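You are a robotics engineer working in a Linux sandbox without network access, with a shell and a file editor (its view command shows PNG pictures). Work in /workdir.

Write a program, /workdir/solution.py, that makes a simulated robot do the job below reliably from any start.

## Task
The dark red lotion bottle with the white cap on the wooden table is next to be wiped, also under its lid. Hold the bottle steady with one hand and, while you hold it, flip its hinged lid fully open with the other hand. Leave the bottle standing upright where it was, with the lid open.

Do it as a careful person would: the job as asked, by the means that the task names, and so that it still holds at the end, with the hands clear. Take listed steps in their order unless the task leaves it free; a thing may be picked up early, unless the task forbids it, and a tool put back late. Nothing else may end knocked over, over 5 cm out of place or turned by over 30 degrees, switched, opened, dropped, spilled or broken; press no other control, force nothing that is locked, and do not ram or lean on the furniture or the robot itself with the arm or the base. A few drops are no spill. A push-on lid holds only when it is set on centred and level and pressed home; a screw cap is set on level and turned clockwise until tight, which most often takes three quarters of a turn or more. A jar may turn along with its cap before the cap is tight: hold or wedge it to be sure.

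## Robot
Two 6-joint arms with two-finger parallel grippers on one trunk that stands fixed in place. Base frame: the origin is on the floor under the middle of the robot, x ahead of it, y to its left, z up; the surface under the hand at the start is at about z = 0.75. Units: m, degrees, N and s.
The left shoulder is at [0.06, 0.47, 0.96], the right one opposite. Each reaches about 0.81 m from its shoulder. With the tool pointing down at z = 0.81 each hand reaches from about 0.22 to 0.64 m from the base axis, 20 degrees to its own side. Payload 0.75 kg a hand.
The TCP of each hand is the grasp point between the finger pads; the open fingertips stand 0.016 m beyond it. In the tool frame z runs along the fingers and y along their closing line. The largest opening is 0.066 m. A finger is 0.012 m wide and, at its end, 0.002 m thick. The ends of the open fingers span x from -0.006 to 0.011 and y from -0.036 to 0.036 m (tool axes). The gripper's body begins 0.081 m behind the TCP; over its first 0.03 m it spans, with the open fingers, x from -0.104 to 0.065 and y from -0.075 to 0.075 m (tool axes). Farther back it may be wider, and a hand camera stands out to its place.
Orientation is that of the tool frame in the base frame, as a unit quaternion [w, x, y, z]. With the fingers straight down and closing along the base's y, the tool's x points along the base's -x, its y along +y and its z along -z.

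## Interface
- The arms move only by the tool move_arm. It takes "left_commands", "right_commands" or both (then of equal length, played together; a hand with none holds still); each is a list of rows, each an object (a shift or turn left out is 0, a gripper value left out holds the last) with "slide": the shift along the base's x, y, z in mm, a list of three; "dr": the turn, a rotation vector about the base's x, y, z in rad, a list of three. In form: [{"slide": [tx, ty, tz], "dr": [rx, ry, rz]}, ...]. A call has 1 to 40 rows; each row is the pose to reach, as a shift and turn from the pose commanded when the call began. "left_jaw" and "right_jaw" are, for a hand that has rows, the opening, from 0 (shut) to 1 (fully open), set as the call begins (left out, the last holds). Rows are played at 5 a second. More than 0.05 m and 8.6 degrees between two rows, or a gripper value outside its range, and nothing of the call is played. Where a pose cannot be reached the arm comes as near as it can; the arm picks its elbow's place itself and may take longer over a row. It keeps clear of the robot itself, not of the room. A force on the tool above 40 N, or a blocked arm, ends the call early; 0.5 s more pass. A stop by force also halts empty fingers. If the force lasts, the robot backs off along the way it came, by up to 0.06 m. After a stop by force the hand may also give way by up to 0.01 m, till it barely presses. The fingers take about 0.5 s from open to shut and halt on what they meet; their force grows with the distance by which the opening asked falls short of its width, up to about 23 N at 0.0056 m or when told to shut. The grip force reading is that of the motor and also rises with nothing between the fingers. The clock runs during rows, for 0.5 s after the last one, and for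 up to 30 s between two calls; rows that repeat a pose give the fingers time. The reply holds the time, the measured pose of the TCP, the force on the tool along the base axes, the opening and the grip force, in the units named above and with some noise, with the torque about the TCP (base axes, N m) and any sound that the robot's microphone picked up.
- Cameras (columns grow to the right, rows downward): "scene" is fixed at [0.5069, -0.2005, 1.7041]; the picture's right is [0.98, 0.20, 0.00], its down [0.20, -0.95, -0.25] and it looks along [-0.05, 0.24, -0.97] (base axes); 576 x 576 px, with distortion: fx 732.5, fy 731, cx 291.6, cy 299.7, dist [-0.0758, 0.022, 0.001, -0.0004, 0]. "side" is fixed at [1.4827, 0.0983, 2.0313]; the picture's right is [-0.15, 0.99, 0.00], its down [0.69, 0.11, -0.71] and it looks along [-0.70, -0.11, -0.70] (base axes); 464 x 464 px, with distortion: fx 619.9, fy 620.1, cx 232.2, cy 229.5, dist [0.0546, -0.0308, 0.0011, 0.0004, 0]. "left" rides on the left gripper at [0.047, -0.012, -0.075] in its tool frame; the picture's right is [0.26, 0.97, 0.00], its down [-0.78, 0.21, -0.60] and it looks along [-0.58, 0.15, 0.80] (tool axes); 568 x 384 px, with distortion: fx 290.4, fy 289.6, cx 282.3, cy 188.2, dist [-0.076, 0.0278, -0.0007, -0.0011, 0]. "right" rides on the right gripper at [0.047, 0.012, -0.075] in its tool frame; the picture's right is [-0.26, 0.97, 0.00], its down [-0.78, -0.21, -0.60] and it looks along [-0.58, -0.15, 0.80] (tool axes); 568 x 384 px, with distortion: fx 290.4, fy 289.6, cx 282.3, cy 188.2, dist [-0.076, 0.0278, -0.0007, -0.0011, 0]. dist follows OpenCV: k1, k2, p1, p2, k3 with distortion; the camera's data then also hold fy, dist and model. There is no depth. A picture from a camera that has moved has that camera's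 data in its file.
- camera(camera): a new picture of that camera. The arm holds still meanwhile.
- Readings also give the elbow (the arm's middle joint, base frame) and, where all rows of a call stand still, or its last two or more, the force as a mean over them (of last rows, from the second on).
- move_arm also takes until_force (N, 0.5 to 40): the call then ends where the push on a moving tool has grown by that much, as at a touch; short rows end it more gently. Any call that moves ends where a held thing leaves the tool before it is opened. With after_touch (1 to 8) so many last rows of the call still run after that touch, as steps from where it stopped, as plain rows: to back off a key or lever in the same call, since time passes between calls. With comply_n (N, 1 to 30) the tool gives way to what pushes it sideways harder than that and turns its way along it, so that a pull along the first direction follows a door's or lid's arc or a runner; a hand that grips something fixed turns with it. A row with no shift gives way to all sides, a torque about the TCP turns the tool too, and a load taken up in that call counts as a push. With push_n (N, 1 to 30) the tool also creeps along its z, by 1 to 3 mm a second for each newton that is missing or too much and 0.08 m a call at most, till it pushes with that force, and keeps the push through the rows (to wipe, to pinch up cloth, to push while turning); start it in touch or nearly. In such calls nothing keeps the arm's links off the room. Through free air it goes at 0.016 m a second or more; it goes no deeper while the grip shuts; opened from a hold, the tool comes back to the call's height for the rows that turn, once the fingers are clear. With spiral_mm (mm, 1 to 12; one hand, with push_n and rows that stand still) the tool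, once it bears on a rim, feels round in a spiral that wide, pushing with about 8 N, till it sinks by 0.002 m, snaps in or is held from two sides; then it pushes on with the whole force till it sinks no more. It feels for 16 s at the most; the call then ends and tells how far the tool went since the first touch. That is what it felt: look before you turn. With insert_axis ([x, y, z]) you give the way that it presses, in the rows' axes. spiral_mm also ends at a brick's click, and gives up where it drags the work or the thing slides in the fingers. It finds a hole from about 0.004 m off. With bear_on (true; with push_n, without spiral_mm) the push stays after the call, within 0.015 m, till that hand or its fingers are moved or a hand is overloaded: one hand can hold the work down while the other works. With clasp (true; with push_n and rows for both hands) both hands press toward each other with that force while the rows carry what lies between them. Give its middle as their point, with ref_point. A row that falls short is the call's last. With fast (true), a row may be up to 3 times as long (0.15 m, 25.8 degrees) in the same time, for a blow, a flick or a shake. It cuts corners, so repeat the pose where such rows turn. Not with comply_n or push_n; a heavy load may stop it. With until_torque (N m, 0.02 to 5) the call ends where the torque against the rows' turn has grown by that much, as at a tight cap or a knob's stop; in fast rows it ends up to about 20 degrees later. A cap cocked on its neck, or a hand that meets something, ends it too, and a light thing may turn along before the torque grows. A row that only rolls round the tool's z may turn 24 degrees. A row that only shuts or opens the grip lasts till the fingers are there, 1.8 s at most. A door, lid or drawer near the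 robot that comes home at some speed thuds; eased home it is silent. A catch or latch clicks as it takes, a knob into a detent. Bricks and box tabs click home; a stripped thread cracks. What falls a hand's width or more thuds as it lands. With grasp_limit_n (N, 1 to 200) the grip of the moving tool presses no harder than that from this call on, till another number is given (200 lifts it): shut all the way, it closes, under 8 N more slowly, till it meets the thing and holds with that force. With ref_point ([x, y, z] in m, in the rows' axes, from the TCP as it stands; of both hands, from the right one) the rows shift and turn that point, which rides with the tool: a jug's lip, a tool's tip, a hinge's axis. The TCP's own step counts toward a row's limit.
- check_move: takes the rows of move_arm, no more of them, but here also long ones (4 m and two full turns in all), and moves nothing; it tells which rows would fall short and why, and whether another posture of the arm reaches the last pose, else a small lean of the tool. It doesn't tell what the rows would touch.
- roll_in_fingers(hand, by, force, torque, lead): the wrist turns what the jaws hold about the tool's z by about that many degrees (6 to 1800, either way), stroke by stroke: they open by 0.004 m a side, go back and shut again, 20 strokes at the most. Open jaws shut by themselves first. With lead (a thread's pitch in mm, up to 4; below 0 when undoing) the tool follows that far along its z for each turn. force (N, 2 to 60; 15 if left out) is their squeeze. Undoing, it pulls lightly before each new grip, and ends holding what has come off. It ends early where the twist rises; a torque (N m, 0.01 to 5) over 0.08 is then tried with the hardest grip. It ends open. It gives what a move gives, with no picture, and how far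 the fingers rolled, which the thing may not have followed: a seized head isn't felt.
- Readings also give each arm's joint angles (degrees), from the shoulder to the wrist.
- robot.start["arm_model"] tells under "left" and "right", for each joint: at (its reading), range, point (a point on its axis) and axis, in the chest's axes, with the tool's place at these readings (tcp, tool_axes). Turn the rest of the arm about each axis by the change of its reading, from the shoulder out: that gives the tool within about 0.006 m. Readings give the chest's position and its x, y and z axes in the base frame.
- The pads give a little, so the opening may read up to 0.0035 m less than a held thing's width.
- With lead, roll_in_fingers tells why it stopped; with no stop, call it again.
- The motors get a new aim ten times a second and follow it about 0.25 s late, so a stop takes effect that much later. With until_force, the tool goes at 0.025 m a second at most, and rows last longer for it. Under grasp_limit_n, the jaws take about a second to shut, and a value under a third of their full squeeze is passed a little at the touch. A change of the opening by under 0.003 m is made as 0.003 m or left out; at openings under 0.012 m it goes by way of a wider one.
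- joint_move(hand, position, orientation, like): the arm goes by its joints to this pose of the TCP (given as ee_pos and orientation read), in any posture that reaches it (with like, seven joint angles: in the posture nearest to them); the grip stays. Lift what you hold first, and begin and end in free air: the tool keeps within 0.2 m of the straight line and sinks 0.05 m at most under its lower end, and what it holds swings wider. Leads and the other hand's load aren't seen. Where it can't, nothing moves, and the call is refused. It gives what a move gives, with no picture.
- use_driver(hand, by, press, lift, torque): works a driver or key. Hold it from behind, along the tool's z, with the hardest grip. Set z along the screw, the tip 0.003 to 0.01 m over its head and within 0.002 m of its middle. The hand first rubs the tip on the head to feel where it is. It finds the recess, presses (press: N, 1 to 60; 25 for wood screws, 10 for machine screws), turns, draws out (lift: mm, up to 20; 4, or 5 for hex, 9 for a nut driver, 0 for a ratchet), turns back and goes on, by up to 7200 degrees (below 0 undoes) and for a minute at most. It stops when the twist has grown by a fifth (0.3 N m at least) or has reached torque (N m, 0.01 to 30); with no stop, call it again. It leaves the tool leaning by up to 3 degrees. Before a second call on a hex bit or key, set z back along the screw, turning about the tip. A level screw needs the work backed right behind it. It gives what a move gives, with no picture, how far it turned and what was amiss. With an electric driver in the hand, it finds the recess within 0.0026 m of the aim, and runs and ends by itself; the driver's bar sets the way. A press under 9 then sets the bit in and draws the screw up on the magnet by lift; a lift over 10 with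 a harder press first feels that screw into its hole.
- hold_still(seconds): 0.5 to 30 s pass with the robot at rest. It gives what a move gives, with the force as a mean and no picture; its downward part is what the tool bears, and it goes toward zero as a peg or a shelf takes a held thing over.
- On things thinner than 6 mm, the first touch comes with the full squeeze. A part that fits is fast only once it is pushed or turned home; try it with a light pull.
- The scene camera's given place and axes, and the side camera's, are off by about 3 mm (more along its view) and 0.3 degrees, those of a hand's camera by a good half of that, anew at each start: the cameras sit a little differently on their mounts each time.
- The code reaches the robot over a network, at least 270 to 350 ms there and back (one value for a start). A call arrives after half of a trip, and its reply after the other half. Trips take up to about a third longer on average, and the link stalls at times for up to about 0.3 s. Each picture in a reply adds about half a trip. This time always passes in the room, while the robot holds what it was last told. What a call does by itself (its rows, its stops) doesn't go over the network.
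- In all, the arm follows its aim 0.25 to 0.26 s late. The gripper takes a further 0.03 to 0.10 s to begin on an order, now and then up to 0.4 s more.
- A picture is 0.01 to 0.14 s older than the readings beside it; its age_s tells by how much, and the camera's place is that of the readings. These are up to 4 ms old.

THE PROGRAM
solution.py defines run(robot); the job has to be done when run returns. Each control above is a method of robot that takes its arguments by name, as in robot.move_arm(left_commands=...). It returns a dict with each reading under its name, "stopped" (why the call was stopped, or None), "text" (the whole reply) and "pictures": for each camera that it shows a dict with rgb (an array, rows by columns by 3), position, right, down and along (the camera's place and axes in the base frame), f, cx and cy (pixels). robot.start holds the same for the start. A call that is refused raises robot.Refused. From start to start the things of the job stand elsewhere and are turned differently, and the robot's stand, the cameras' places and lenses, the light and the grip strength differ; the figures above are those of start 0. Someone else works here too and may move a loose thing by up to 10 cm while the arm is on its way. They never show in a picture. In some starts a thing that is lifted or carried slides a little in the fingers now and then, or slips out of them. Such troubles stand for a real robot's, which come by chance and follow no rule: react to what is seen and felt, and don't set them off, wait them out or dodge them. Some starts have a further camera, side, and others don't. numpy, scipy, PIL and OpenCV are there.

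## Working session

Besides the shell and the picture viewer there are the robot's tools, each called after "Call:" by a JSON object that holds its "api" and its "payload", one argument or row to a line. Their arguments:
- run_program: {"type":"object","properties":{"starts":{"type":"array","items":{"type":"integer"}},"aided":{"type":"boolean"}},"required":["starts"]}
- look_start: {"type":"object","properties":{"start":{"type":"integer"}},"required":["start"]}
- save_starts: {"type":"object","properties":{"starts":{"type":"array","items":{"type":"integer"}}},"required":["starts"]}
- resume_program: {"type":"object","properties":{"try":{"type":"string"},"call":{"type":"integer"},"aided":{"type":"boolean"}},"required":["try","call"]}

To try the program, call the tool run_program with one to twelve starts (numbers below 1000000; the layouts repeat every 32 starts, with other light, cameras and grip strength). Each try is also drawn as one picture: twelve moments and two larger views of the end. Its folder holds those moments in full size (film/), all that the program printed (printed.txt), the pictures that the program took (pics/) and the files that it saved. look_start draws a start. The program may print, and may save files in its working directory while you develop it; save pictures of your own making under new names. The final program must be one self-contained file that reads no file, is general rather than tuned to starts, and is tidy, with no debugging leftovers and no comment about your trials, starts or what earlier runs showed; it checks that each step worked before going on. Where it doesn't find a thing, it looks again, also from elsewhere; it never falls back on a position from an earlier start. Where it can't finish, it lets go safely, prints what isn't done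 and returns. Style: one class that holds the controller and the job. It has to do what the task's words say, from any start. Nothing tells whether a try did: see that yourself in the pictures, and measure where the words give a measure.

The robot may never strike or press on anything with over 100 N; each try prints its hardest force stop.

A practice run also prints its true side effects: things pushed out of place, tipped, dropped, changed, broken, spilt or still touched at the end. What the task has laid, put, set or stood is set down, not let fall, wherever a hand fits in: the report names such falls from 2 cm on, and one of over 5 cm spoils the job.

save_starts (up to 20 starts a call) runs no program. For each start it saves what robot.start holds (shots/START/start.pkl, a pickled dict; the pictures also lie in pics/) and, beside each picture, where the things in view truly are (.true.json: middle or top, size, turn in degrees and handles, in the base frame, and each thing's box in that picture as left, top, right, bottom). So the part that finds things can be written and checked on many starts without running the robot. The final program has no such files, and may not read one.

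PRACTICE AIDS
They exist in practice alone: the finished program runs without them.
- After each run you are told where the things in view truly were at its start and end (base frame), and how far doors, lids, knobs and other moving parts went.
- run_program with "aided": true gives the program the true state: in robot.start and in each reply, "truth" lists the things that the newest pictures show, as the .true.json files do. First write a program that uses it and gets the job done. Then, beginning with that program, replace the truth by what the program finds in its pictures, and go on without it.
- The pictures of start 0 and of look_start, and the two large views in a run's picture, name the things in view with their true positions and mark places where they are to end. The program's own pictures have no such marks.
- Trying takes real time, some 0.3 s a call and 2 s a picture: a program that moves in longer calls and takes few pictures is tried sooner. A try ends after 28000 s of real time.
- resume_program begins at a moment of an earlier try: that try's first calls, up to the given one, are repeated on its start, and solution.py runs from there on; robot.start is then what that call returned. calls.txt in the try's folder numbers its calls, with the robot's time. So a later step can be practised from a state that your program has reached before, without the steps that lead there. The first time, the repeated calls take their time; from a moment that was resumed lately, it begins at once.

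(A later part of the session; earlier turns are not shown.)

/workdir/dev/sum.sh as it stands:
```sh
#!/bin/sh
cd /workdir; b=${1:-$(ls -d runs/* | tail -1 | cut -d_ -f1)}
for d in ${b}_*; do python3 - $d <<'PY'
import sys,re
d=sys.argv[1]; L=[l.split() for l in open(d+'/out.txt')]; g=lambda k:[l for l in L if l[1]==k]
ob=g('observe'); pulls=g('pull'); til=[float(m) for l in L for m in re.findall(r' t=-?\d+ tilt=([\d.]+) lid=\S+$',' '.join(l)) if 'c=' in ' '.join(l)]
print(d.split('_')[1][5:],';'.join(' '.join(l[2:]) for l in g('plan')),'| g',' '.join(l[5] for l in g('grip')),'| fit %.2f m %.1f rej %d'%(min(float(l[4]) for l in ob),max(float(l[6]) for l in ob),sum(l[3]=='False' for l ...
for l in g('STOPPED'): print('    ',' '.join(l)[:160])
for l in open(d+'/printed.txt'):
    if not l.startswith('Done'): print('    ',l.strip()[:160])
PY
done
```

```bash
cd /workdir && sh dev/sum.sh | cut -c1-200; L(){ grep -E "$2" runs/017_start$1/out.txt | sed 's/  */ /g; s/\[ /[/g' | cut -c1-${3:-170}; echo; }; L 72 'observe|locate|tab|grip|moved|plan' 175 | head -16;  L 72 'locate|moved|plan|tab' 175 | tail -n +4; L 96 'grip|moved|straight|RIGH'; L 66 locate; L 67 locate
```

```text
65 left 0 -10 None | g 28.3 | fit 0.75 m 2.4 rej 0 | tab 1.04 | pull 21 | lid 140 150 | tilt 3.0 | moved 0 righted 0 locates 2 | t 122.8
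     fault refuse
66 right 0 40 None | g 33.0 | fit 0.67 m 2.2 rej 0 | tab 1.09 | pull 21 | lid 90 90 90 90 | tilt 2.0 | moved 0 righted 0 locates 2 | t 189.1
     fault blind
     Setback: the lid does not go fully open
67 left 0 0 None | g 28.5 | fit 0.69 m 2.5 rej 0 | tab 0.82 | pull 24 | lid 90 90 90 90 | tilt 2.0 | moved 0 righted 0 locates 2 | t 194.9
     fault blind
     Setback: the lid does not go fully open
68 right 0 10 ('right', 0);left 90 0 ('right', 90) | g 29.1 26.2 28.8 28.8 29.0 | fit 0.59 m 2.4 rej 0 | tab 0.06 1.11 | pull 30 | lid 150 148 | tilt 5.0 | moved 3 righted 0 locates 3 | t 283.3
     fault side
     Setback: the lid's tab is not on this side
69 right 0 0 ('left', -90);left 90 0 None | g 27.3 27.5 27.2 27.0 | fit 0.57 m 2.4 rej 0 | tab 0.03 1.04 | pull 24 | lid 164 146 | tilt 1.0 | moved 2 righted 0 locates 3 | t 251.4
     fault side
     Setback: the lid's tab is not on this side
70 left 90 0 None | g 22.9 | fit 0.63 m 1.8 rej 0 | tab 0.88 | pull 27 | lid 144 152 | tilt 4.0 | moved 0 righted 0 locates 3 | t 138.1
     fault moved
     Setback: the bottle has been moved
72 right 0 10 ('right', 0);right -90 0 ('left', -90) | g 30.2 29.8 30.2 29.7 29.9 30.2 | fit 0.47 m 5.2 rej 1 | tab 0.13 0.48 | pull 18 | lid 120 148 | tilt 5.0 | moved 4 righted 1 locates 4 | t 353.1
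     fault moved2
     Setback: the lid's tab is not on this side
73 right -90 0 None | g 30.0 | fit 0.62 m 1.9 rej 0 | tab 0.75 0.61 | pull 24 | lid 0 132 146 | tilt 1.0 | moved 0 righted 0 locates 2 | t 146.6
     fault slip
75 right 0 20 None;right -90 0 ('left', -90) | g 21.4 22.6 22.8 23.2 | fit 0.61 m 2.8 rej 0 | tab 0.80 0.51 | pull 21 | lid 130 164 | tilt 3.0 | moved 2 righted 0 locates 3 | t 285.0
     28 STOPPED move_arm RuntimeError('a move was stopped: stopped in row 10 (right hand): the force on the tool passed its limit at 40 N (the readings are from afte
     fault stop
     Setback: a move was stopped: stopped in row 10 (right hand): the force on the tool passed its limit at 40 N (the readings are from after the stop); the commande
77 left 90 0 None;left 0 0 ('left', 90) | g 32.9 33.2 31.5 33.3 | fit 0.66 m 3.8 rej 0 | tab 1.00 | pull 18 | lid 146 | tilt 2.0 | moved 2 righted 0 locates 3 | t 253.3
     fault ajar
     Setback: test
82 right 0 45 None | g 28.6 | fit 0.68 m 2.4 rej 0 | tab 0.71 | pull 30 | lid 136 154 | tilt 3.0 | moved 0 righted 0 locates 2 | t 118.5
     fault oblique
96 right -90 0 ('right', -30) | g 30.3 30.6 30.2 | fit 0.54 m 4.7 rej 0 | tab 0.54 | pull 18 | lid 90 146 | tilt 4.0 | moved 2 righted 0 locates 2 | t 210.8
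     fault oblique
3 locate est [571.7 29.7 830.0] t=60 tilt=0.0 lid=0 home [571.7 29.7 907.0] 60 | c=[0.569, 0.035, 0.83] t=61 tilt=0 lid=-0.0
3 FAULT moved2
6 observe r True 0.77 m 3.5 gap [-12.1 49.3 17.6] [2.6 -1.5 0.5] off [-1.7 0.2 0.5 0.1 2.7 -0.2] [-4.0 -28.7 1.2] | c=[0.569, 0.035, 0.83] t=61 tilt=0 lid=-0.0
8 observe r True 0.74 m 2.4 gap [-2.6 1.7 -3.1] [0.3 0.4 -1.1] off [-2.1 -0.3 0.1 -2.5 2.8 1.3] [-0.8 -31.2 -0.9] | c=[0.569, 0.035, 0.83] t=61 tilt=0 lid=-0.0
10 observe r True 0.75 m 1.2 gap [-0.4 0.9 0.2] [-0.4 0.1 0.5] off [-2.2 -0.4 0.0 -2.6 2.7 1.5] [-1.1 -31.8 -3.0] | c=[0.569, 0.035, 0.83] t=61 tilt=0 lid=-0.0
16 observe r True 0.72 m 1.2 gap [0.5 1.4 0.9] [-0.5 0.3 -1.6] off [-2.2 -0.2 0.0 -2.6 2.5 1.4] [-1.1 -32.2 -2.8] | c=[0.57, 0.035, 0.83] t=61 tilt=0 lid=-0.0
16 grip right 0 0.054 30.2 [-1.1 0.1 -46.4] est [591.7 -29.3 830.1] t=57 tilt=0.5 lid=0 c=[0.57, 0.035, 0.83] t=61 tilt=0 lid=-0.0
18 moved right est [536.3 -10.4 830.0] t=80 tilt=0.0 lid=0 c=[0.512, 0.048, 0.83] t=85 tilt=1 lid=-0.0
19 observe r True 0.75 m 0.7 gap [-0.9 -2.9 1.6] [0.7 -0.5 -0.3] off [-2.1 -0.1 -0.0 -2.6 2.6 1.5] [-1.2 -31.3 -3.1] | c=[0.512, 0.048, 0.83] t=85 tilt=1 lid=-0.0
23 observe r True 0.77 m 1.3 gap [-0.3 -1.0 -0.6] [0.4 -0.4 0.6] off [-2.1 -0.1 -0.0 -2.5 2.5 1.4] [-1.2 -31.2 -2.6] | c=[0.512, 0.049, 0.83] t=85 tilt=0 lid=-0.0
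28 observe r True 0.74 m 1.3 gap [-0.6 0.2 -0.3] [-0.2 -0.2 4.0] off [-2.1 -0.1 -0.1 -2.6 2.5 1.5] [-1.1 -31.3 -2.6] | c=[0.512, 0.049, 0.83] t=85 tilt=0 lid=-0.0
28 grip right 0 0.049 29.8 [-0.8 -0.1 -33.0] est [536.2 -10.8 829.8] t=84 tilt=0.5 lid=0 c=[0.512, 0.049, 0.83] t=85 tilt=0 lid=-0.0
28 plan right 0 10 ('right', 0)
31 observe l True 0.48 m 2.0 gap [-15.2 -3.6 -20.9] [2.8 -4.9 -2.5] off [-0.3 -0.0 0.1 3.2 -0.6 3.5] [3.1 2.1 6.6] | c=[0.512, 0.049, 0.83] t=85 tilt=0 lid=-0.0
33 observe l False 0.47 m 5.2 gap [3.0 1.1 7.9] [3.1 -0.5 -5.0] off [-0.3 -0.0 0.1 3.2 -0.6 3.5] [3.1 2.1 6.6] | c=[0.512, 0.049, 0.83] t=85 tilt=0 lid=-0.0
34 observe l True 0.50 m 4.4 gap [3.2 -0.2 8.0] [3.0 -0.4 -3.6] off [0.4 0.7 0.2 8.8 0.4 1.8] [-11.5 6.3 -7.2] | c=[0.512, 0.049, 0.83] t=85 tilt=0 lid=-0.0
28 plan right 0 10 ('right', 0)
34 tab 0.13
42 locate est [514.0 43.7 830.0] t=86 tilt=0.0 lid=0 home [591.7 -30.3 907.0] -120 | c=[0.512, 0.049, 0.83] t=85 tilt=0 lid=-0.0
57 moved left est [514.2 44.5 830.0] t=106 tilt=0.0 lid=0 c=[0.514, 0.047, 0.83] t=106 tilt=1 lid=-0.0
75 plan right -90 0 ('left', -90)
80 tab 0.48
127 moved left est [591.5 -31.0 830.0] t=-170 tilt=0.0 lid=148 c=[0.591, -0.025, 0.832] t=-159 tilt=5 lid=150.0
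137 locate est [597.7 -37.0 830.0] t=-160 tilt=0.0 lid=150 home [591.7 -30.3 907.0] -120 | c=[0.595, -0.032, 0.83] t=-159 tilt=0 lid=150.0
153 moved right est [590.9 -29.2 830.0] t=-120 tilt=0.0 lid=150 c=[0.587, -0.025, 0.83] t=-118 tilt=1 lid=150.0
161 locate est [590.3 -31.7 830.0] t=-118 tilt=0.0 lid=148 home [591.7 -30.3 907.0] -120 | c=[0.587, -0.027, 0.83] t=-118 tilt=0 lid=150.0

15 grip right -30 0.0462 30.3 [2.4 -4.1 -47.7] est [603.4 -91.0 830.5] t=27 tilt=1.0 lid=0 c=[0.609, -0.092, 0.831] t=31 tilt=3 lid=-0.0
17 moved right est [560.5 -53.0 830.0] t=108 tilt=0.0 lid=0 c=[0.564, -0.054, 0.83] t=113 tilt=1 lid=-0.0
18 straight est [559.7 -53.7 830.0] t=109 tilt=0.7 lid=0 c=[0.564, -0.054, 0.83] t=113 tilt=1 lid=-0.0
34 grip right -90 0.0318 30.6 [0.4 -1.3 -33.2] est [559.3 -54.1 829.9] t=112 tilt=0.4 lid=0 c=[0.564, -0.054, 0.83] t=114 tilt=0 lid=-0.0
55 straight est [557.6 -56.1 830.1] t=111 tilt=1.1 lid=90 c=[0.563, -0.056, 0.83] t=113 tilt=0 lid=99.8
66 straight est [557.1 -54.8 830.1] t=112 tilt=2.0 lid=146 c=[0.563, -0.057, 0.83] t=113 tilt=0 lid=150.0
85 grip right -30 0.0505 30.2 [-0.8 -1.2 -47.5] est [556.8 -56.8 830.1] t=110 tilt=0.8 lid=146 c=[0.561, -0.056, 0.83] t=114 tilt=1 lid=150.0
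87 moved right est [605.6 -92.5 830.0] t=18 tilt=0.0 lid=146 c=[0.607, -0.091, 0.831] t=32 tilt=4 lid=150.0
88 straight est [605.5 -93.9 830.1] t=23 tilt=0.7 lid=146 c=[0.607, -0.091, 0.831] t=32 tilt=4 lid=150.0

7 locate est [502.3 70.0 830.0] t=36 tilt=0.0 lid=0 home [502.3 70.0 907.0] 36 | c=[0.495, 0.068, 0.83] t=32 tilt=0 lid=-0.0
88 locate est [501.7 72.7 830.0] t=34 tilt=0.0 lid=150 home [502.3 70.0 907.0] 36 | c=[0.493, 0.071, 0.83] t=32 tilt=0 lid=150.0

10 locate est [477.7 -68.0 830.0] t=-76 tilt=0.0 lid=0 home [477.7 -68.0 907.0] -76 | c=[0.476, -0.046, 0.83] t=-75 tilt=0 lid=-0.0
91 locate est [478.0 -68.0 830.0] t=-80 tilt=0.0 lid=162 home [477.7 -68.0 907.0] -76 | c=[0.476, -0.046, 0.83] t=-75 tilt=0 lid=150.0
```

```bash
cd /workdir; ls; wc -l src/*; cat src/p1_geometry.py
```

```text
dev
pics
runs
shots
solution.py
src
src_v1
start0
v
  234 src/p1_geometry.py
  247 src/p2_vision.py
  108 src/p2a_above.py
  109 src/p2b_plan.py
  272 src/p3_control.py
  177 src/p4_job.py
 1147 total
"""Hold the dark red bottle with one hand and flip its hinged lid fully open with the other."""
from collections import Counter
from types import SimpleNamespace

import cv2
import numpy as np
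from scipy.spatial.transform import Rotation

MM = 0.001
UP = np.array([0.0, 0.0, 1.0])
HANDS = ("left", "right")
SIDES = {"left": 1, "right": -1}
TABLE_Z = 0.75

# The bottle's frame lies in the middle of the seam between collar and lid: x points to the
# lid's thumb tab, y along its hinge, z up. Its outline is a stack of ovals, given in mm as
# height, half depth (x) and half width (y).
SEAM_HEIGHT = 157 * MM
BODY_RINGS = np.array([
    [-157, 17.5, 27.8], [-156, 18.5, 28.6], [-154, 19.3, 29.5], [-148, 19.7, 30.1],
    [-85, 19.75, 30.05], [-70, 19.8, 29.6], [-60, 19.4, 28.6], [-52, 18.5, 27.5],
    [-46, 17.6, 26.3], [-40, 16.15, 24.25], [-34, 14.7, 22.05], [-28, 13.5, 20.3],
    [-22, 12.65, 19.0], [-17.4, 12.15, 18.2], [0, 11.75, 17.3]])
LID_RINGS = np.array([
    [0, 11.8, 17.4], [2.6, 11.8, 17.4], [4.4, 11.75, 17.3], [6.1, 11.6, 17.15],
    [7.5, 11.4, 16.9], [8.7, 11.1, 16.7], [9.4, 10.8, 16.35], [9.6, 10.4, 16.0],
    [9.61, 10.1, 15.7]])
OVAL_POWER = 2.47
HINGE = np.array([-11.85, 0.0, -1.3]) * MM
# Lid angles (deg): what counts as lying against the stop, and the guess for a lid on its way there.
FULLY_OPEN = 140
AJAR = 90

# A fingertip in the tool frame, in mm: the corners of its end and how its faces widen behind it.
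TIP_Z = 16.3
TIP_X = (-1.7, 7.8)
TIP_X_SLOPE = (-0.36, 0.205)
TIP_Y = (0.0, 3.0)
TIP_Y_SLOPE = (0.099, 0.42)
TIP = np.array([TIP_X[0], 0.0, TIP_Z]) * MM
FULL_OPENING = 0.066

# The opener's way, as x and z (mm) and pitch (deg) of its fingertips: it follows the unlatched
# lid round the hinge, then comes down on the lid's far edge to lay it against its stop.
SWEEP = [(18, 3, 4), (14, 12, 8), (6, 15, 12), (0, 19, 15), (-12, 23, 15), (-24, 24, 15),
         (-21, 34, 15), (-29, 34, 15), (-39, 21, 13), (-39, 14, 13)]
# Grip heights: low on the even flanks to carry, high on the tapering shoulder to hold down.
CARRY_GRIP = -45 * MM
HOLD_GRIP = -34 * MM
CARRY_LIFT = 14 * MM
# Directions (deg from the tab's) from which a hand can carry the bottle, and how awkward each is.
CARRY_WAYS = {90: 0.0, -90: 0.0, 0: 0.2, 180: 0.2, 15: 0.6, -15: 0.6, 165: 0.6, -165: 0.6,
              30: 1.2, -30: 1.2, 150: 1.2, -150: 1.2}
LOOK_BACK = 0.11
LONGEST_STRETCH = 0.58
LONGEST_PULL = 0.55
EASY_SPOT = np.array([0.50, 0.0])
TABLE_MIDDLE = np.array([0.54, 0.0])
SAFE_HEIGHT = 1.04
# Where the left hand looks down on the table from (x, y, azimuth); the right one mirrors it.
LOOKOUTS = [(0.38, 0.18, -45), (0.38, 0.18, -10), (0.36, 0.10, -60)]
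ROUNDS = 6

# Joints, shoulder to wrist: friction dead band (deg), and how far they yield (deg per N m) to
# the arm's own weight and to a load on the tool.
JOINTS = [0, 1, 3, 4, 5, 6]
FRICTION = np.array([0.15, 1.2, 0.45, 0.2, 0.25, 0.2])
SAG = np.array([0.0, 0.19, 0.10, 0.7, 0.3, 0.0])
GIVE = np.array([0.25, 0.25, 0.14, 0.8, 0.36, 3.8])
# Under a hard pull: which joints drive it, and which are kept from creeping away.
WRIST_DRIVES = np.array([1.0, -0.7, -0.6, 2.0, 2.0, 1.0])
KEPT_JOINTS = np.array([True, False, False, False, False, True])

# Standard deviations (m, rad): of the bottle's pose as found from above, of an arm's joint
# readings and place, and of a pose fitted in a hand camera.
BOTTLE_DOUBT = np.r_[[1.5 * MM] * 2, MM, np.radians([0.1, 0.1, 3.0])]
ARM_DOUBT = np.r_[np.radians([1.0, 0.8, 0.8, 3.0, 2.5, 2.5]), [11 * MM] * 3]
FIT_DOUBT = np.r_[[0.2 * MM] * 3, [0.004] * 3]


# ---------------------------------------------------------------- geometry

def unit(v):
    v = np.asarray(v, float)
    return v / np.linalg.norm(v, axis=-1, keepdims=True)


def rot(vector):
    return cv2.Rodrigues(np.asarray(vector, float))[0]


def rotvec(matrix):
    return Rotation.from_matrix(matrix).as_rotvec()


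def yawed(degrees):
    return rot(UP * np.radians(degrees))


def heading(v):
    return float(np.degrees(np.arctan2(v[1], v[0])))


def wrap(degrees):
    return (degrees + 180) % 360 - 180


def tool_axes(azimuth, pitch):
    """Fingers pointing along `azimuth`, `pitch` degrees below level, closing horizontally."""
    return yawed(azimuth) @ rot([0, np.radians(90 + pitch), 0])


def compose(frame, pose):
    return frame[0] + frame[1] @ pose[0], frame[1] @ pose[1]


def invert(pose):
    return -pose[1].T @ pose[0], pose[1].T


def pose_gap(start, end):
    return np.r_[end[0] - start[0], rotvec(end[1] @ start[1].T)]


def apart(a, b, distance, degrees):
    gap = pose_gap(a, b)
    return bool(np.linalg.norm(gap[:3]) > distance or np.linalg.norm(gap[3:]) > np.radians(degrees))


def turned(pose, degrees):
    return pose[0], yawed(degrees) @ pose[1]


def upright(pose):
    return pose[0], yawed(heading(pose[1][:, 0]))


def standing(bottle):
    """The pose of a bottle, which may lean, once it stands upright on its foot."""
    foot = bottle[0] - SEAM_HEIGHT * bottle[1][:, 2]
    return upright((np.r_[foot[:2], TABLE_Z + SEAM_HEIGHT], bottle[1]))


def backed(pose, back=0.0, up=0.0):
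    return pose[0] - pose[1][:, 2] * back + UP * up, pose[1]


def between(start, end, step, turn=5.0):
    """Poses along the straight way from `start` to `end`, without `start`."""
    spin = rotvec(end[1] @ start[1].T)
    count = max(1, int(np.ceil(np.linalg.norm(end[0] - start[0]) / step)),
                int(np.ceil(np.degrees(np.linalg.norm(spin)) / turn)))
    return [(start[0] + (end[0] - start[0]) * k / count, rot(spin * k / count) @ start[1])
            for k in range(1, count + 1)]


def move_row(origin, pose):
    gap = pose_gap(origin, pose)
    return {"slide": (gap[:3] / MM).tolist(), "dr": gap[3:].tolist()}


# ---------------------------------------------------------------- arm kinematics

def forward(chain, q):
    """Tool pose, and each joint's point and axis, at joint angles `q` (deg)."""
    turn, shift, points, axes = np.eye(3), np.zeros(3), [], []
    for point, axis, angle in zip(chain.points, chain.axes, np.radians(q)):
        points.append(turn @ point + shift)
        axes.append(turn @ axis)
        step = rot(axis * angle)
        shift = turn @ (point - step @ point) + shift
        turn = turn @ step
    return (turn @ chain.tool[0] + shift, turn @ chain.tool[1]), np.array(points), np.array(axes)


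def arm_chain(start, hand):
    """The arm's geometry with all joints at zero, in the base frame."""
    model = start["arm_model"][hand]
    chest = np.array(start["chest position"]), np.array(start["chest axes"]).T
    tool = np.array(model["tcp"]), Rotation.from_matrix(np.array(model["tool_axes"]).T).as_matrix()
    chain = SimpleNamespace(points=np.array(model["point"])[JOINTS] @ chest[1].T + chest[0],
                            axes=unit(np.array(model["axis"])[JOINTS] @ chest[1].T),
                            tool=compose(chest, tool), limits=np.array(model["range"])[JOINTS])
    chain.tool, chain.points, chain.axes = forward(chain, -np.array(model["at"])[JOINTS])
    chain.shoulder, elbow, wrist = chain.points[[1, 2, 4]]
    chain.links = np.array([elbow - chain.shoulder, wrist - elbow])
    chain.wrist = chain.tool[1].T @ (wrist - chain.tool[0])
    return chain


def wrist_of(chain, pose):
    return pose[0] + pose[1] @ chain.wrist


def inverse(chain, pose):
    """Both elbow-up joint solutions for a tool pose (limits unchecked); none if out of reach."""
    w = wrist_of(chain, pose) - chain.shoulder
    d = np.linalg.norm(w)
    upper, fore = np.linalg.norm(chain.links, axis=1)
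    if d >= upper + fore:
        return []
    ahead = np.cross(chain.axes[1], UP)
    rest = np.arctan2(chain.links[:, 2], chain.links @ ahead)
    rise = np.arcsin(w[2] / d)
    waist = np.radians(heading(w) - heading(ahead)) * chain.axes[0][2]
    shoulder = rest[0] - rise - np.arccos((upper ** 2 + d * d - fore ** 2) / (2 * upper * d))
    forearm = rest[1] - rise + np.arccos((fore ** 2 + d * d - upper ** 2) / (2 * fore * d))
    carried = rot(chain.axes[0] * waist) @ rot(chain.axes[1] * forearm)
    basis = np.column_stack([chain.axes[3], chain.axes[4], np.cross(chain.axes[3], chain.axes[4])])
    m = basis.T @ carried.T @ pose[1] @ chain.tool[1].T @ basis
    roll, bend = np.arctan2(m[1, 0], -m[2, 0]), np.arctan2(np.hypot(m[1, 0], m[2, 0]), m[0, 0])
    twist = np.arctan2(m[0, 1], m[0, 2]) * np.sign(chain.axes[5] @ chain.axes[3])
    arm = [waist, shoulder, forearm - shoulder]
    return [wrap(np.degrees(arm + hand)) for hand in
            ([roll, bend, twist], [roll + np.pi, -bend, twist + np.pi])]


def nearest(chain, pose, like):
    return min(inverse(chain, pose), key=lambda q: np.abs(q - like).sum(), default=None)


def sag(chain, q):
    """How far the arm's own weight pulls each joint past its command, in degrees."""
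    pose, points, axes = forward(chain, q)
    masses = ((0.75, points[4] + 0.08 * pose[1][:, 2], 4),
              (0.85, 0.45 * points[2] + 0.55 * points[4], 2),
              (0.80, 0.30 * points[1] + 0.70 * points[2], 1))
    torque = np.zeros(6)
    for mass, centre, last in masses:
        moments = np.cross(centre - points[:last + 1], -9.81 * mass * UP)
        torque[:last + 1] += (moments * axes[:last + 1]).sum(1)
    return SAG * torque
```

```bash
cd /workdir; cat src/p2_vision.py
```

```text
# ---------------------------------------------------------------- pictures

def make_view(picture):
    axes = np.column_stack([picture["right"], picture["down"], picture["along"]])
    rgb = np.asarray(picture["rgb"])
    return SimpleNamespace(
        pose=(np.array(picture["position"], float), Rotation.from_matrix(axes).as_matrix()),
        lens=np.array([[picture["f"], 0, picture["cx"]],
                       [0, picture.get("fy", picture["f"]), picture["cy"]], [0, 0, 1.0]]),
        dist=np.array(picture.get("dist", np.zeros(5)), float), rgb=rgb,
        log=np.log(cv2.GaussianBlur(rgb.astype(np.float32), (0, 0), 0.8) + 12),
        free=np.ones(rgb.shape[:2], np.uint8))


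def project(view, points):
    local = (np.asarray(points, float) - view.pose[0]) @ view.pose[1]
    depth = np.maximum(local[..., 2], 0.005)
    x, y = np.clip(local[..., 0] / depth, -2.5, 2.5), np.clip(local[..., 1] / depth, -2.5, 2.5)
    r = x * x + y * y
    k1, k2, p1, p2, k3 = view.dist
    gain = 1 + r * (k1 + r * (k2 + r * k3))
    bent = np.stack([x * gain + 2 * p1 * x * y + p2 * (r + 2 * x * x),
                     y * gain + p1 * (r + 2 * y * y) + 2 * p2 * x * y], -1)
    return bent * np.diag(view.lens)[:2] + view.lens[:2, 2]


def rays(view, pixels):
    pixels = np.asarray(pixels, float).reshape(-1, 1, 2)
    flat = cv2.undistortPoints(pixels, view.lens, view.dist).reshape(-1, 2)
    return unit(np.column_stack([flat, np.ones(len(flat))]) @ view.pose[1].T)


def sample(image, pixels):
    pixels = pixels.astype(np.float32)
    return cv2.remap(image, pixels[..., 0], pixels[..., 1], cv2.INTER_CUBIC,
                     borderMode=cv2.BORDER_REPLICATE)


def in_sight(view, pixels):
    column, row = np.round(pixels).astype(int).T
    height, width = view.free.shape
    seen = (column > 2) & (column < width - 3) & (row > 2) & (row < height - 3)
    seen[seen] = view.free[row[seen], column[seen]] > 0
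    return seen


def match_edges(view, pixels, normals, is_seam, reach):
    """Offset (px) of the best colour edge, or dark line for a seam, along each normal; and trust."""
    steps = np.arange(-reach - 2, reach + 2.01, 0.5)
    along = pixels[:, None] + normals[:, None] * steps[None, :, None]
    tangents = (normals[:, ::-1] * [1, -1])[:, None]
    profile = sum(sample(view.log, along + k * tangents) for k in (-1, 0, 1)) / 3
    colour, grey = np.exp(profile), profile.mean(2)
    level = (colour[:, 8:] + colour[:, :-8]).mean(2) / 2
    edge = np.linalg.norm(colour[:, 6:-2] - colour[:, 2:-6], axis=2) / level
    ridge = (2 * np.minimum(grey[:, 8:], grey[:, :-8]) + grey[:, 8:] + grey[:, :-8]
             - 4 * grey[:, 4:-4])
    response, steps = np.where(is_seam[:, None], ridge, edge), steps[4:-4]
    inner = response[:, 1:-1]
    peaks = (inner >= response[:, 2:]) & (inner > response[:, :-2]) & (inner > 0)
    merit = peaks * inner / (np.abs(inner) + 0.12) * np.exp(-(steps[1:-1] / reach) ** 2)
    best, rows = merit.argmax(1) + 1, np.arange(len(pixels))
    before, top, after = (response[rows, best + k] for k in (-1, 0, 1))
    nudge = np.clip(0.5 * (before - after) / np.minimum(before - 2 * top + after, -1e-9), -1, 1)
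    return steps[best] + 0.5 * nudge, peaks.any(1) * np.clip((top - 0.03) / 0.12, 0, 1)


def pixel_jacobian(view, points, normals):
    """How far each point's picture moves along its normal per metre of x, y and z."""
    pixels = project(view, points)
    return np.stack([((project(view, points + e * 1e-5) - pixels) * normals).sum(1) / 1e-5
                     for e in np.eye(3)], 1)


def robust_step(jacobian, offsets, trust, reach, prior_info, prior_offset):
    """Least squares step that discounts stray edges; also its information and the fit (0..1)."""
    step = np.zeros(jacobian.shape[1])
    for _ in range(4):
        misfit = offsets - jacobian @ step
        weights = trust / (1 + (misfit / (0.25 * reach)) ** 2) / (0.5 * reach) ** 2
        info = jacobian.T @ (jacobian * weights[:, None]) + prior_info
        step = np.linalg.solve(info, jacobian.T @ (weights * offsets) + prior_info @ prior_offset)
    return step, info, float(np.mean(trust * np.exp(-0.5 * (misfit / 0.8) ** 2)))


# ---------------------------------------------------------------- the fingers in a hand camera

def finger_point(side, width, x_end, y_end, behind):
    """Point on one of a finger's four long edges, `behind` mm from its tip, in the tool frame."""
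    x = TIP_X[x_end] + TIP_X_SLOPE[x_end] * behind
    y = TIP_Y[y_end] + TIP_Y_SLOPE[y_end] * behind
    return np.array([x * MM, side * (width / 2 + y * MM), (TIP_Z - behind) * MM])


def finger_shift(view, width):
    """How far the fingers appear shifted in a view whose pose is given in the tool frame."""
    points, directions, cores = [], [], []
    for side in (-1, 1):
        for a, b in (((0, 0, 0), (1, 0, 0)), ((0, 0, 0), (0, 0, 30)), ((1, 1, 0), (1, 1, 26))):
            a, b = finger_point(side, width, *a), finger_point(side, width, *b)
            points += [a + (b - a) * t for t in np.linspace(0.12, 0.88, 13)]
            directions += [b - a] * 13
            cores += [[3 * MM, side * (width / 2 + 3 * MM), 0]] * 13
    points = np.array(points)
    pixels = project(view, points)
    normals = unit(project(view, points + 0.01 * np.array(directions)) - pixels)[:, ::-1] * [1, -1]
    normals *= np.sign(((pixels - project(view, cores)) * normals).sum(1))[:, None]
    steps = np.arange(-50, 50.1, 0.5)
    grey = sample(view.log, pixels[:, None] + normals[:, None] * steps[None, :, None]).mean(2)
    brighter_outside = np.pad(np.tanh((grey[:, 6:] - grey[:, :-6]) / 0.5), ((0, 0), (3, 3)))
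    grid = np.mgrid[-6:6.1:0.5, -5:5.1:0.5, -7:7.1:0.5].reshape(3, -1).T * MM
    moved = grid @ pixel_jacobian(view, points, normals).T
    index = np.clip(np.round(2 * moved).astype(int) + 100, 0, len(steps) - 1)
    shift = grid[brighter_outside[np.arange(len(points)), index].mean(1).argmax()]
    for reach in (4, 3, 2, 2):
        offsets, trust = match_edges(view, project(view, points + shift), normals,
                                     np.zeros(len(points), bool), reach)
        shift = shift + robust_step(pixel_jacobian(view, points + shift, normals), offsets, trust,
                                    reach, np.eye(3) / (2 * MM) ** 2, -shift)[0]
    return shift


def mask_fingers(view, tool, width):
    for side in (-1, 1):
        corners = np.array([finger_point(side, width, x, y, behind) for x in (0, 1)
                            for y in (0, 1) for behind in (0, 20, 40, 60)])
        pixels = project(view, corners @ tool[1].T + tool[0])
        cv2.fillConvexPoly(view.free, cv2.convexHull(pixels.astype(np.int32)), 0)
    view.free = cv2.erode(view.free, np.ones((7, 7), np.uint8))


# ---------------------------------------------------------------- the bottle in a picture

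def surface(rings, power=OVAL_POWER):
    """Points and outward normals of a stack of ovals, as [ring, angle, xyz] arrays."""
    angles = np.linspace(0, 2 * np.pi, 72, endpoint=False)
    c, s = np.cos(angles), np.sin(angles)
    radius = (np.abs(c) ** power + np.abs(s) ** power) ** (-1 / power)
    points = np.array([np.column_stack([depth * radius * c, width * radius * s, 0 * c + z])
                       for z, depth, width in rings]) * MM
    around = np.roll(points, -1, 1) - np.roll(points, 1, 1)
    return points, unit(np.cross(around, np.gradient(points, axis=0)))


def bottle_surface(with_lid):
    heights = np.r_[-157, -156, -154, np.arange(-150, -70, 4), np.linspace(-70, -18, 27),
                    np.linspace(-16.5, -1, 16)]
    rings = np.column_stack([heights] + [np.interp(heights, BODY_RINGS[:, 0], BODY_RINGS[:, k])
                                         for k in (1, 2)])
    return surface(np.vstack([rings, LID_RINGS]) if with_lid else rings)


SEAMS = surface(BODY_RINGS[-2:])
SHUT_BOTTLE = bottle_surface(True)
BARE_BOTTLE = bottle_surface(False)


def silhouette(shape, eye):
    """Surface points whose normals are square to the line of sight, and those normals."""
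    points, normals = shape
    facing = ((points - eye) * normals).sum(2)
    found = []
    for axis in (1, 0):
        following = np.roll(facing, -1, axis)
        crossing = facing * following < 0
        if axis == 0:
            crossing[-1] = False
            crossing &= np.abs(np.roll(normals, -1, 0)[..., 2] - normals[..., 2]) > 0.05
        t = (facing[crossing] / (facing - following)[crossing])[:, None]
        found.append([a[crossing] * (1 - t) + np.roll(a, -1, axis)[crossing] * t for a in shape])
    return [np.concatenate(parts) for parts in zip(*found)]


def outline(view, shape, pose):
    """The visible silhouette and seam lines: points, pixels, picture normals, which are seams."""
    eye = pose[1].T @ (view.pose[0] - pose[0])
    points, normals = silhouette(shape, eye)
    count = len(points)
    for ring, outward in zip(*SEAMS):
        sight = unit(eye - ring)
        front = (sight * outward).sum(1) > 0.3
        points = np.vstack([points, ring[front]])
        normals = np.vstack([normals, unit(np.cross(np.cross(UP, outward), sight)[front])])
    points, normals = points @ pose[1].T + pose[0], normals @ pose[1].T
    pixels = project(view, points)
    seen = in_sight(view, pixels)
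    flat = project(view, points[seen] + normals[seen] * 1e-4) - pixels[seen]
    return points[seen], pixels[seen], unit(flat), (np.arange(len(points)) >= count)[seen]


def edge_maps(view):
    """Edge strength and dark-line strength of a picture for twelve directions each."""
    gx, gy = (cv2.Sobel(view.log, cv2.CV_32F, *order) / 4 for order in ((1, 0), (0, 1)))
    total, grey = (gx ** 2 + gy ** 2).sum(2) + 1e-6, view.log.mean(2)
    edges, lines = [], []
    for angle in np.arange(12) * np.pi / 12:
        c, s = float(np.cos(angle)), float(np.sin(angle))
        power = ((gx * c + gy * s) ** 2).sum(2)
        edges.append((power / total) ** 4 * np.sqrt(power) / (np.sqrt(power) + 0.08))
        sides = [cv2.warpAffine(grey, np.float32([[1, 0, k * c], [0, 1, k * s]]), grey.shape[::-1],
                                borderMode=cv2.BORDER_REPLICATE) for k in (-2, 2)]
        dark = np.maximum(np.minimum(*sides) - grey, 0)
        lines.append(dark / (dark + 0.04))
    cross = cv2.getStructuringElement(cv2.MORPH_CROSS, (3, 3))
    return [np.where(view.free > 0, cv2.GaussianBlur(cv2.dilate(m, cross), (0, 0), 1.2),
                     np.float32(0.2)) for m in edges + lines]


def search_outline(view, shape, pose, reach):
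    """Poses near `pose` whose outlines, slid by up to `reach` px, lie best on edges."""
    maps = [np.pad(m, reach, constant_values=0.15) for m in edge_maps(view)]
    eye, size, found = view.pose[0], 2 * reach + 1, []
    for scale in (0.86, 0.93, 1.0, 1.07, 1.15):
        for roll in np.radians([-4, 0, 4]):
            sight = (pose[0] - eye) * scale
            trial = eye + sight, rot(unit(sight) * roll) @ pose[1]
            _, pixels, normals, is_seam = outline(view, shape, trial)
            if len(pixels) < 30:
                continue
            kinds = np.round(np.arctan2(normals[:, 1], normals[:, 0]) * 12 / np.pi).astype(int) % 12
            votes = np.zeros((size, size), np.float32)
            for (u, v), kind in zip(np.round(pixels).astype(int), kinds + 12 * is_seam):
                votes += maps[kind][v:v + size, u:u + size]
            down, right = np.unravel_index(votes.argmax(), votes.shape)
            centre = project(view, trial[0])
            swing = np.cross(*rays(view, [centre, centre + [right - reach, down - reach]]))
            found.append((votes.max() / len(pixels),
                          (eye + rot(swing) @ sight, rot(swing / 2) @ trial[1])))
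    return [pose for _, pose in sorted(found, key=lambda item: -item[0])[:4]]


def fit_outline(view, shape, pose, prior, prior_cov):
    """Refine a bottle pose on the picture's edges: fit (0..1), pose and its covariance."""
    prior_info = np.linalg.inv(prior_cov)
    for reach in (6, 5, 4, 3, 3, 2, 2, 2):
        points, pixels, normals, is_seam = outline(view, shape, pose)
        if len(points) < 30:
            return 0.0, prior, prior_cov
        offsets, trust = match_edges(view, pixels, normals, is_seam, reach)
        slide = pixel_jacobian(view, points, normals)
        step, info, fit = robust_step(np.hstack([slide, np.cross(points - pose[0], slide)]),
                                      offsets, trust, reach, prior_info, pose_gap(pose, prior))
        pose = pose[0] + step[:3], rot(step[3:]) @ pose[1]
    return fit, pose, np.linalg.inv(info)
```

```bash
cd /workdir; cat src/p2a_above.py src/p2b_plan.py
```

```text
# ---------------------------------------------------------------- the bottle from above

def oval(depth, width, z, power=OVAL_POWER):
    """Points round a level oval, given in mm, and their outward normals."""
    points, normals = surface([[z, depth, width], [z + 1, depth, width]], power)
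    return points[0], normals[0]


MOUTH = oval(8.3, 8.3, 0.5, 2)
SHUT_TOP = [oval(10.9, 16.4, 9.3)]
OPEN_TOP = [oval(11.75, 17.3, 0.5), (MOUTH[0], -MOUTH[1])]
LID_LINES = [oval(11.47, 16.69, 0), oval(7.78, 7.78, 2, 2)]


def shade(view, points):
    """Log brightness of the picture at a [row, column, xyz] array of points."""
    return sample(view.log, project(view, points)).mean(2)


def match_top(view, rings, centre, span, grain, yaws):
    """Where level rings, lighter inside than outside, fit best within `span` of `centre`:
    up to five (score, position, yaw), the best first."""
    steps = np.arange(-span, span, grain)
    plane = centre + np.stack(np.broadcast_arrays(steps[None], steps[:, None], 0.0), -1)
    slopes = np.array(np.gradient(shade(view, plane), grain / MM))[::-1]
    slopes /= np.hypot(*slopes) + 0.04
    half = int(0.02 / grain)
    scores = []
    for yaw in yaws:
        points, normals = (np.vstack(part) @ yawed(yaw).T for part in zip(*rings))
        kernels = np.zeros((2, 2 * half + 1, 2 * half + 1), np.float32)
        columns, rows = np.round(points[:, :2].T / grain).astype(int) + half
        np.add.at(kernels, (slice(None), rows, columns), -normals[:, :2].T / len(points))
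        scores.append(sum(cv2.filter2D(s, -1, kernel) for s, kernel in zip(slopes, kernels)))
    score, turn = np.max(scores, 0), np.argmax(scores, 0)
    peaks = np.argwhere(score == cv2.dilate(score, np.ones((half, half), np.uint8)))
    return sorted(((float(score[r, c]), plane[r, c], yaws[turn[r, c]]) for r, c in peaks),
                  key=lambda item: -item[0])[:5]


def body_support(view, pose):
    """How well the outline of a bottle body at this pose lies on edges (0..1)."""
    _, pixels, normals, is_seam = outline(view, BARE_BOTTLE, pose)
    if len(pixels) < 30:
        return 0.0
    return match_edges(view, pixels, normals, is_seam, 2)[1][~is_seam].mean()


def mouth_darkness(view, pose):
    """How much darker the middle of the top is than its two ends."""
    spots = np.array([[(x, y + middle, 0.5) for x in (-3, 0, 3) for y in (-1, 1)]
                      for middle in (-12, -3, 3, 12)]) * MM
    return shade(view, spots @ pose[1].T + pose[0]).mean(1) @ [0.5, -0.5, -0.5, 0.5]


def tab_contrast(view, bottle):
    """How much the place of the thumb tab differs in colour from the lid's rim on both sides."""
    from_above = view.pose[0][2] > bottle[0][2]
    section = ([(13.3, 3.3), (13.8, 3.3), (14.3, 3.3)] if from_above
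               else [(13.9, 0.7), (14.6, 0.7), (14.9, 1.3)])
    along = [[-10.6, -9.6, -8.6], [-5.6, -4.5, -3.4], [3.4, 4.5, 5.6], [8.6, 9.6, 10.6]]
    points = np.array([[(x - 0.0042 * abs(y) ** OVAL_POWER, y, z) for y in part for x, z in section]
                       for part in along]) * MM
    colours = np.exp(sample(view.log, project(view, points @ bottle[1].T + bottle[0]))).mean(1)
    return float(np.linalg.norm([-0.5, 0.5, 0.5, -0.5] @ colours) / colours.mean())


def lid_rim_score(view, bottle, angle):
    """How much the opened lid's rim and plug show as light lines where this angle puts them."""
    turn = rot([0, -np.radians(angle), 0])
    position, axes = compose(bottle, (HINGE - turn @ HINGE, turn))
    points, normals = (np.vstack(part) for part in zip(*LID_LINES))
    across = np.array([-1.6, 0, 1.6])[:, None, None] * MM * normals
    inner, line, outer = shade(view, (points + across) @ axes.T + position)
    return np.tanh((line - (inner + outer) / 2) / 0.12).mean()


def tops(view, centre, span):
    """What looks like the bottle's top within `span` of `centre`: score, pose, whether open."""
    level = TABLE_Z + SEAM_HEIGHT
    for is_open, rings, enough in ((False, SHUT_TOP, 0.72), (True, OPEN_TOP, 0.6)):
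        middle = np.r_[centre[:2], level + rings[0][0][0, 2]]
        for _, position, yaw in match_top(view, rings, middle, span, MM, np.arange(0, 180, 12)):
            score, position, yaw = match_top(view, rings, position, 0.024, MM / 3,
                                             yaw + np.arange(-12, 13, 2))[0]
            pose = np.r_[position[:2], level], yawed(yaw)
            if (score > enough and body_support(view, pose) > 0.5
                    and (mouth_darkness(view, pose) > 0.4) == is_open):
                yield score, pose, is_open


def find_bottle(view, last, centre=TABLE_MIDDLE, span=0.28):
    """The standing bottle's pose and its lid's angle, or None. If it still stands near its
    `last` pose, that tells the tab's side."""
    best = max(tops(view, centre, span), key=lambda top: top[0], default=None)
    if best is None:
        return None
    _, pose, is_open = best
    sides = [pose, turned(pose, 180)]
    sides = [side for side in sides if last and not apart(side, last, 0.04, 60)] or sides
    if not is_open:
        return SimpleNamespace(pose=max(sides, key=lambda side: tab_contrast(view, side)), lid=0)
    poses = [turned(side, turn) for side in sides for turn in range(-6, 7, 2)]
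    score, angle, pose = max(((lid_rim_score(view, trial, angle), angle, trial) for trial in poses
                              for angle in range(90, 166, 2)), key=lambda item: item[0])
    return SimpleNamespace(pose=pose, lid=angle if score > 0.35 else AJAR)


# ---------------------------------------------------------------- who holds and who opens, and how

def grip_pose(bottle, way, height):
    """A hand round the bottle, pointing `way` degrees from the tab's direction."""
    return compose(upright(bottle), (UP * height, tool_axes(way, 10)))


def grip_width(way, height):
    depth, width = (np.interp(height / MM, BODY_RINGS[:, 0], BODY_RINGS[:, k]) for k in (1, 2))
    return 2 * MM * np.hypot(width * np.cos(np.radians(way)), depth * np.sin(np.radians(way)))


def tip_pose(bottle, slant, x, z, pitch=4):
    """The opener, `slant` degrees off facing the tab, with its shut tips' top edge at x, z (mm)."""
    axes = tool_axes(180 + slant, pitch)
    x = x + TIP_Y[1] * abs(np.sin(np.radians(slant)))
    return compose(upright(bottle), (np.array([x, 0, z]) * MM - axes @ TIP, axes))


def first_look(bottle, slant):
    """Where the opener comes down: low enough for its camera to show the bottle's shoulder."""
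    return backed(tip_pose(bottle, slant, 12, -28, 14), 0.10)


def strain(arm, poses, reserve, longest=LONGEST_STRETCH):
    """How hard the poses are for an arm that has to keep `reserve` degrees at its shoulder:
    nothing well within its reach, infinite beyond it or over the unseen ends of the table."""
    room = np.inf
    for position, axes in poses:
        pose = position - arm.shift, axes
        wrist = wrist_of(arm.chain, pose)
        out_of_view = wrist[0] > 0.45 and abs(wrist[1]) > 0.38
        if out_of_view or np.linalg.norm(wrist - arm.chain.shoulder) > longest:
            return np.inf
        q = nearest(arm.chain, pose, np.zeros(6)) - arm.offsets
        room = min(room, np.abs(arm.chain.limits.T - q).min() - reserve)
    return np.inf if room < 0 else (max(0.0, 7 - room) / 7) ** 2


def grip_strain(arm, bottle, way, height, reserve):
    grip = grip_pose(bottle, way, height)
    cost = strain(arm, [grip], reserve) + arm.shunned[abs(way), height]
    return cost + strain(arm, [backed(grip, LOOK_BACK)], 1) if cost < np.inf else cost


def openings(arms, place):
    """The ways to hold and open a bottle that stands at `place`."""
    for holder, opener, side in (("left", "right", 1), ("right", "left", -1)):
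        for way, slants in ((90 * side, range(0, 46, 5)), (0, range(0, -46, -5))):
            holding = grip_strain(arms[holder], place, way, HOLD_GRIP, 7) + 0.2 * (way == 0)
            for slant in side * np.array(slants) if holding < np.inf else ():
                hook, end = (tip_pose(place, slant, *SWEEP[k]) for k in (0, -1))
                cost = (holding + (slant / 35) ** 2 + strain(arms[opener], [end], 6)
                        + strain(arms[opener], [hook], 6, LONGEST_PULL)
                        + strain(arms[opener], [first_look(place, slant)], 1))
                if cost < np.inf:
                    yield SimpleNamespace(cost=cost, holder=holder, opener=opener, way=way,
                                          slant=slant, place=place, mover=None)


def carries(arms, bottle, place):
    """The ways to stand the bottle at `place`: each one's cost, and its hand and way."""
    for hand in HANDS:
        for way, cost in CARRY_WAYS.items():
            for pose in (bottle, place):
                if cost < np.inf:
                    cost += grip_strain(arms[hand], pose, way, CARRY_GRIP, 3)
            if cost < np.inf:
                yield cost, (hand, way)


def work_places(bottle):
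    """Where the bottle could stand while it is opened, each with the bother of getting it there."""
    inward = EASY_SPOT - bottle[0][:2]
    distance = np.linalg.norm(inward)
    for shift in np.r_[np.arange(0, distance, 0.03), distance]:
        for turn in range(-90, 91, 10):
            bother = 0.7 * bool(shift or turn) + shift / 0.12 + abs(turn) / 90
            position = bottle[0] + np.r_[inward, 0] * shift / max(distance, MM)
            yield bother, (position, yawed(turn) @ bottle[1])


def plan_opening(arms, bottle):
    """The easiest way to get the lid open, or None if the bottle is out of reach."""
    best = SimpleNamespace(cost=np.inf)
    for bother, place in sorted(work_places(bottle), key=lambda item: item[0]):
        if bother >= best.cost:
            break
        moves = list(carries(arms, bottle, place)) if bother else []
        for plan in openings(arms, place) if moves or not bother else ():
            if moves:
                extra, plan.mover = min((cost + 0.6 * (mover != (plan.holder, plan.way)), mover)
                                        for cost, mover in moves)
                plan.cost += bother + extra
            best = min(best, plan, key=lambda item: item.cost)
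    return best if best.cost < np.inf else None


def plan_return(arms, bottle, home):
    """Hand, way and place to stand the bottle at `home`, turned as little as can be; or None."""
    options = [(cost + abs(turn) / 5 + 0.6 * (arms[hand].way != way), hand, way, turn)
               for turn in range(-90, 91, 10)
               for cost, (hand, way) in carries(arms, bottle, turned(home, turn))]
    if not options:
        return None
    _, hand, way, turn = min(options)
    return hand, way, turned(home, turn)
```

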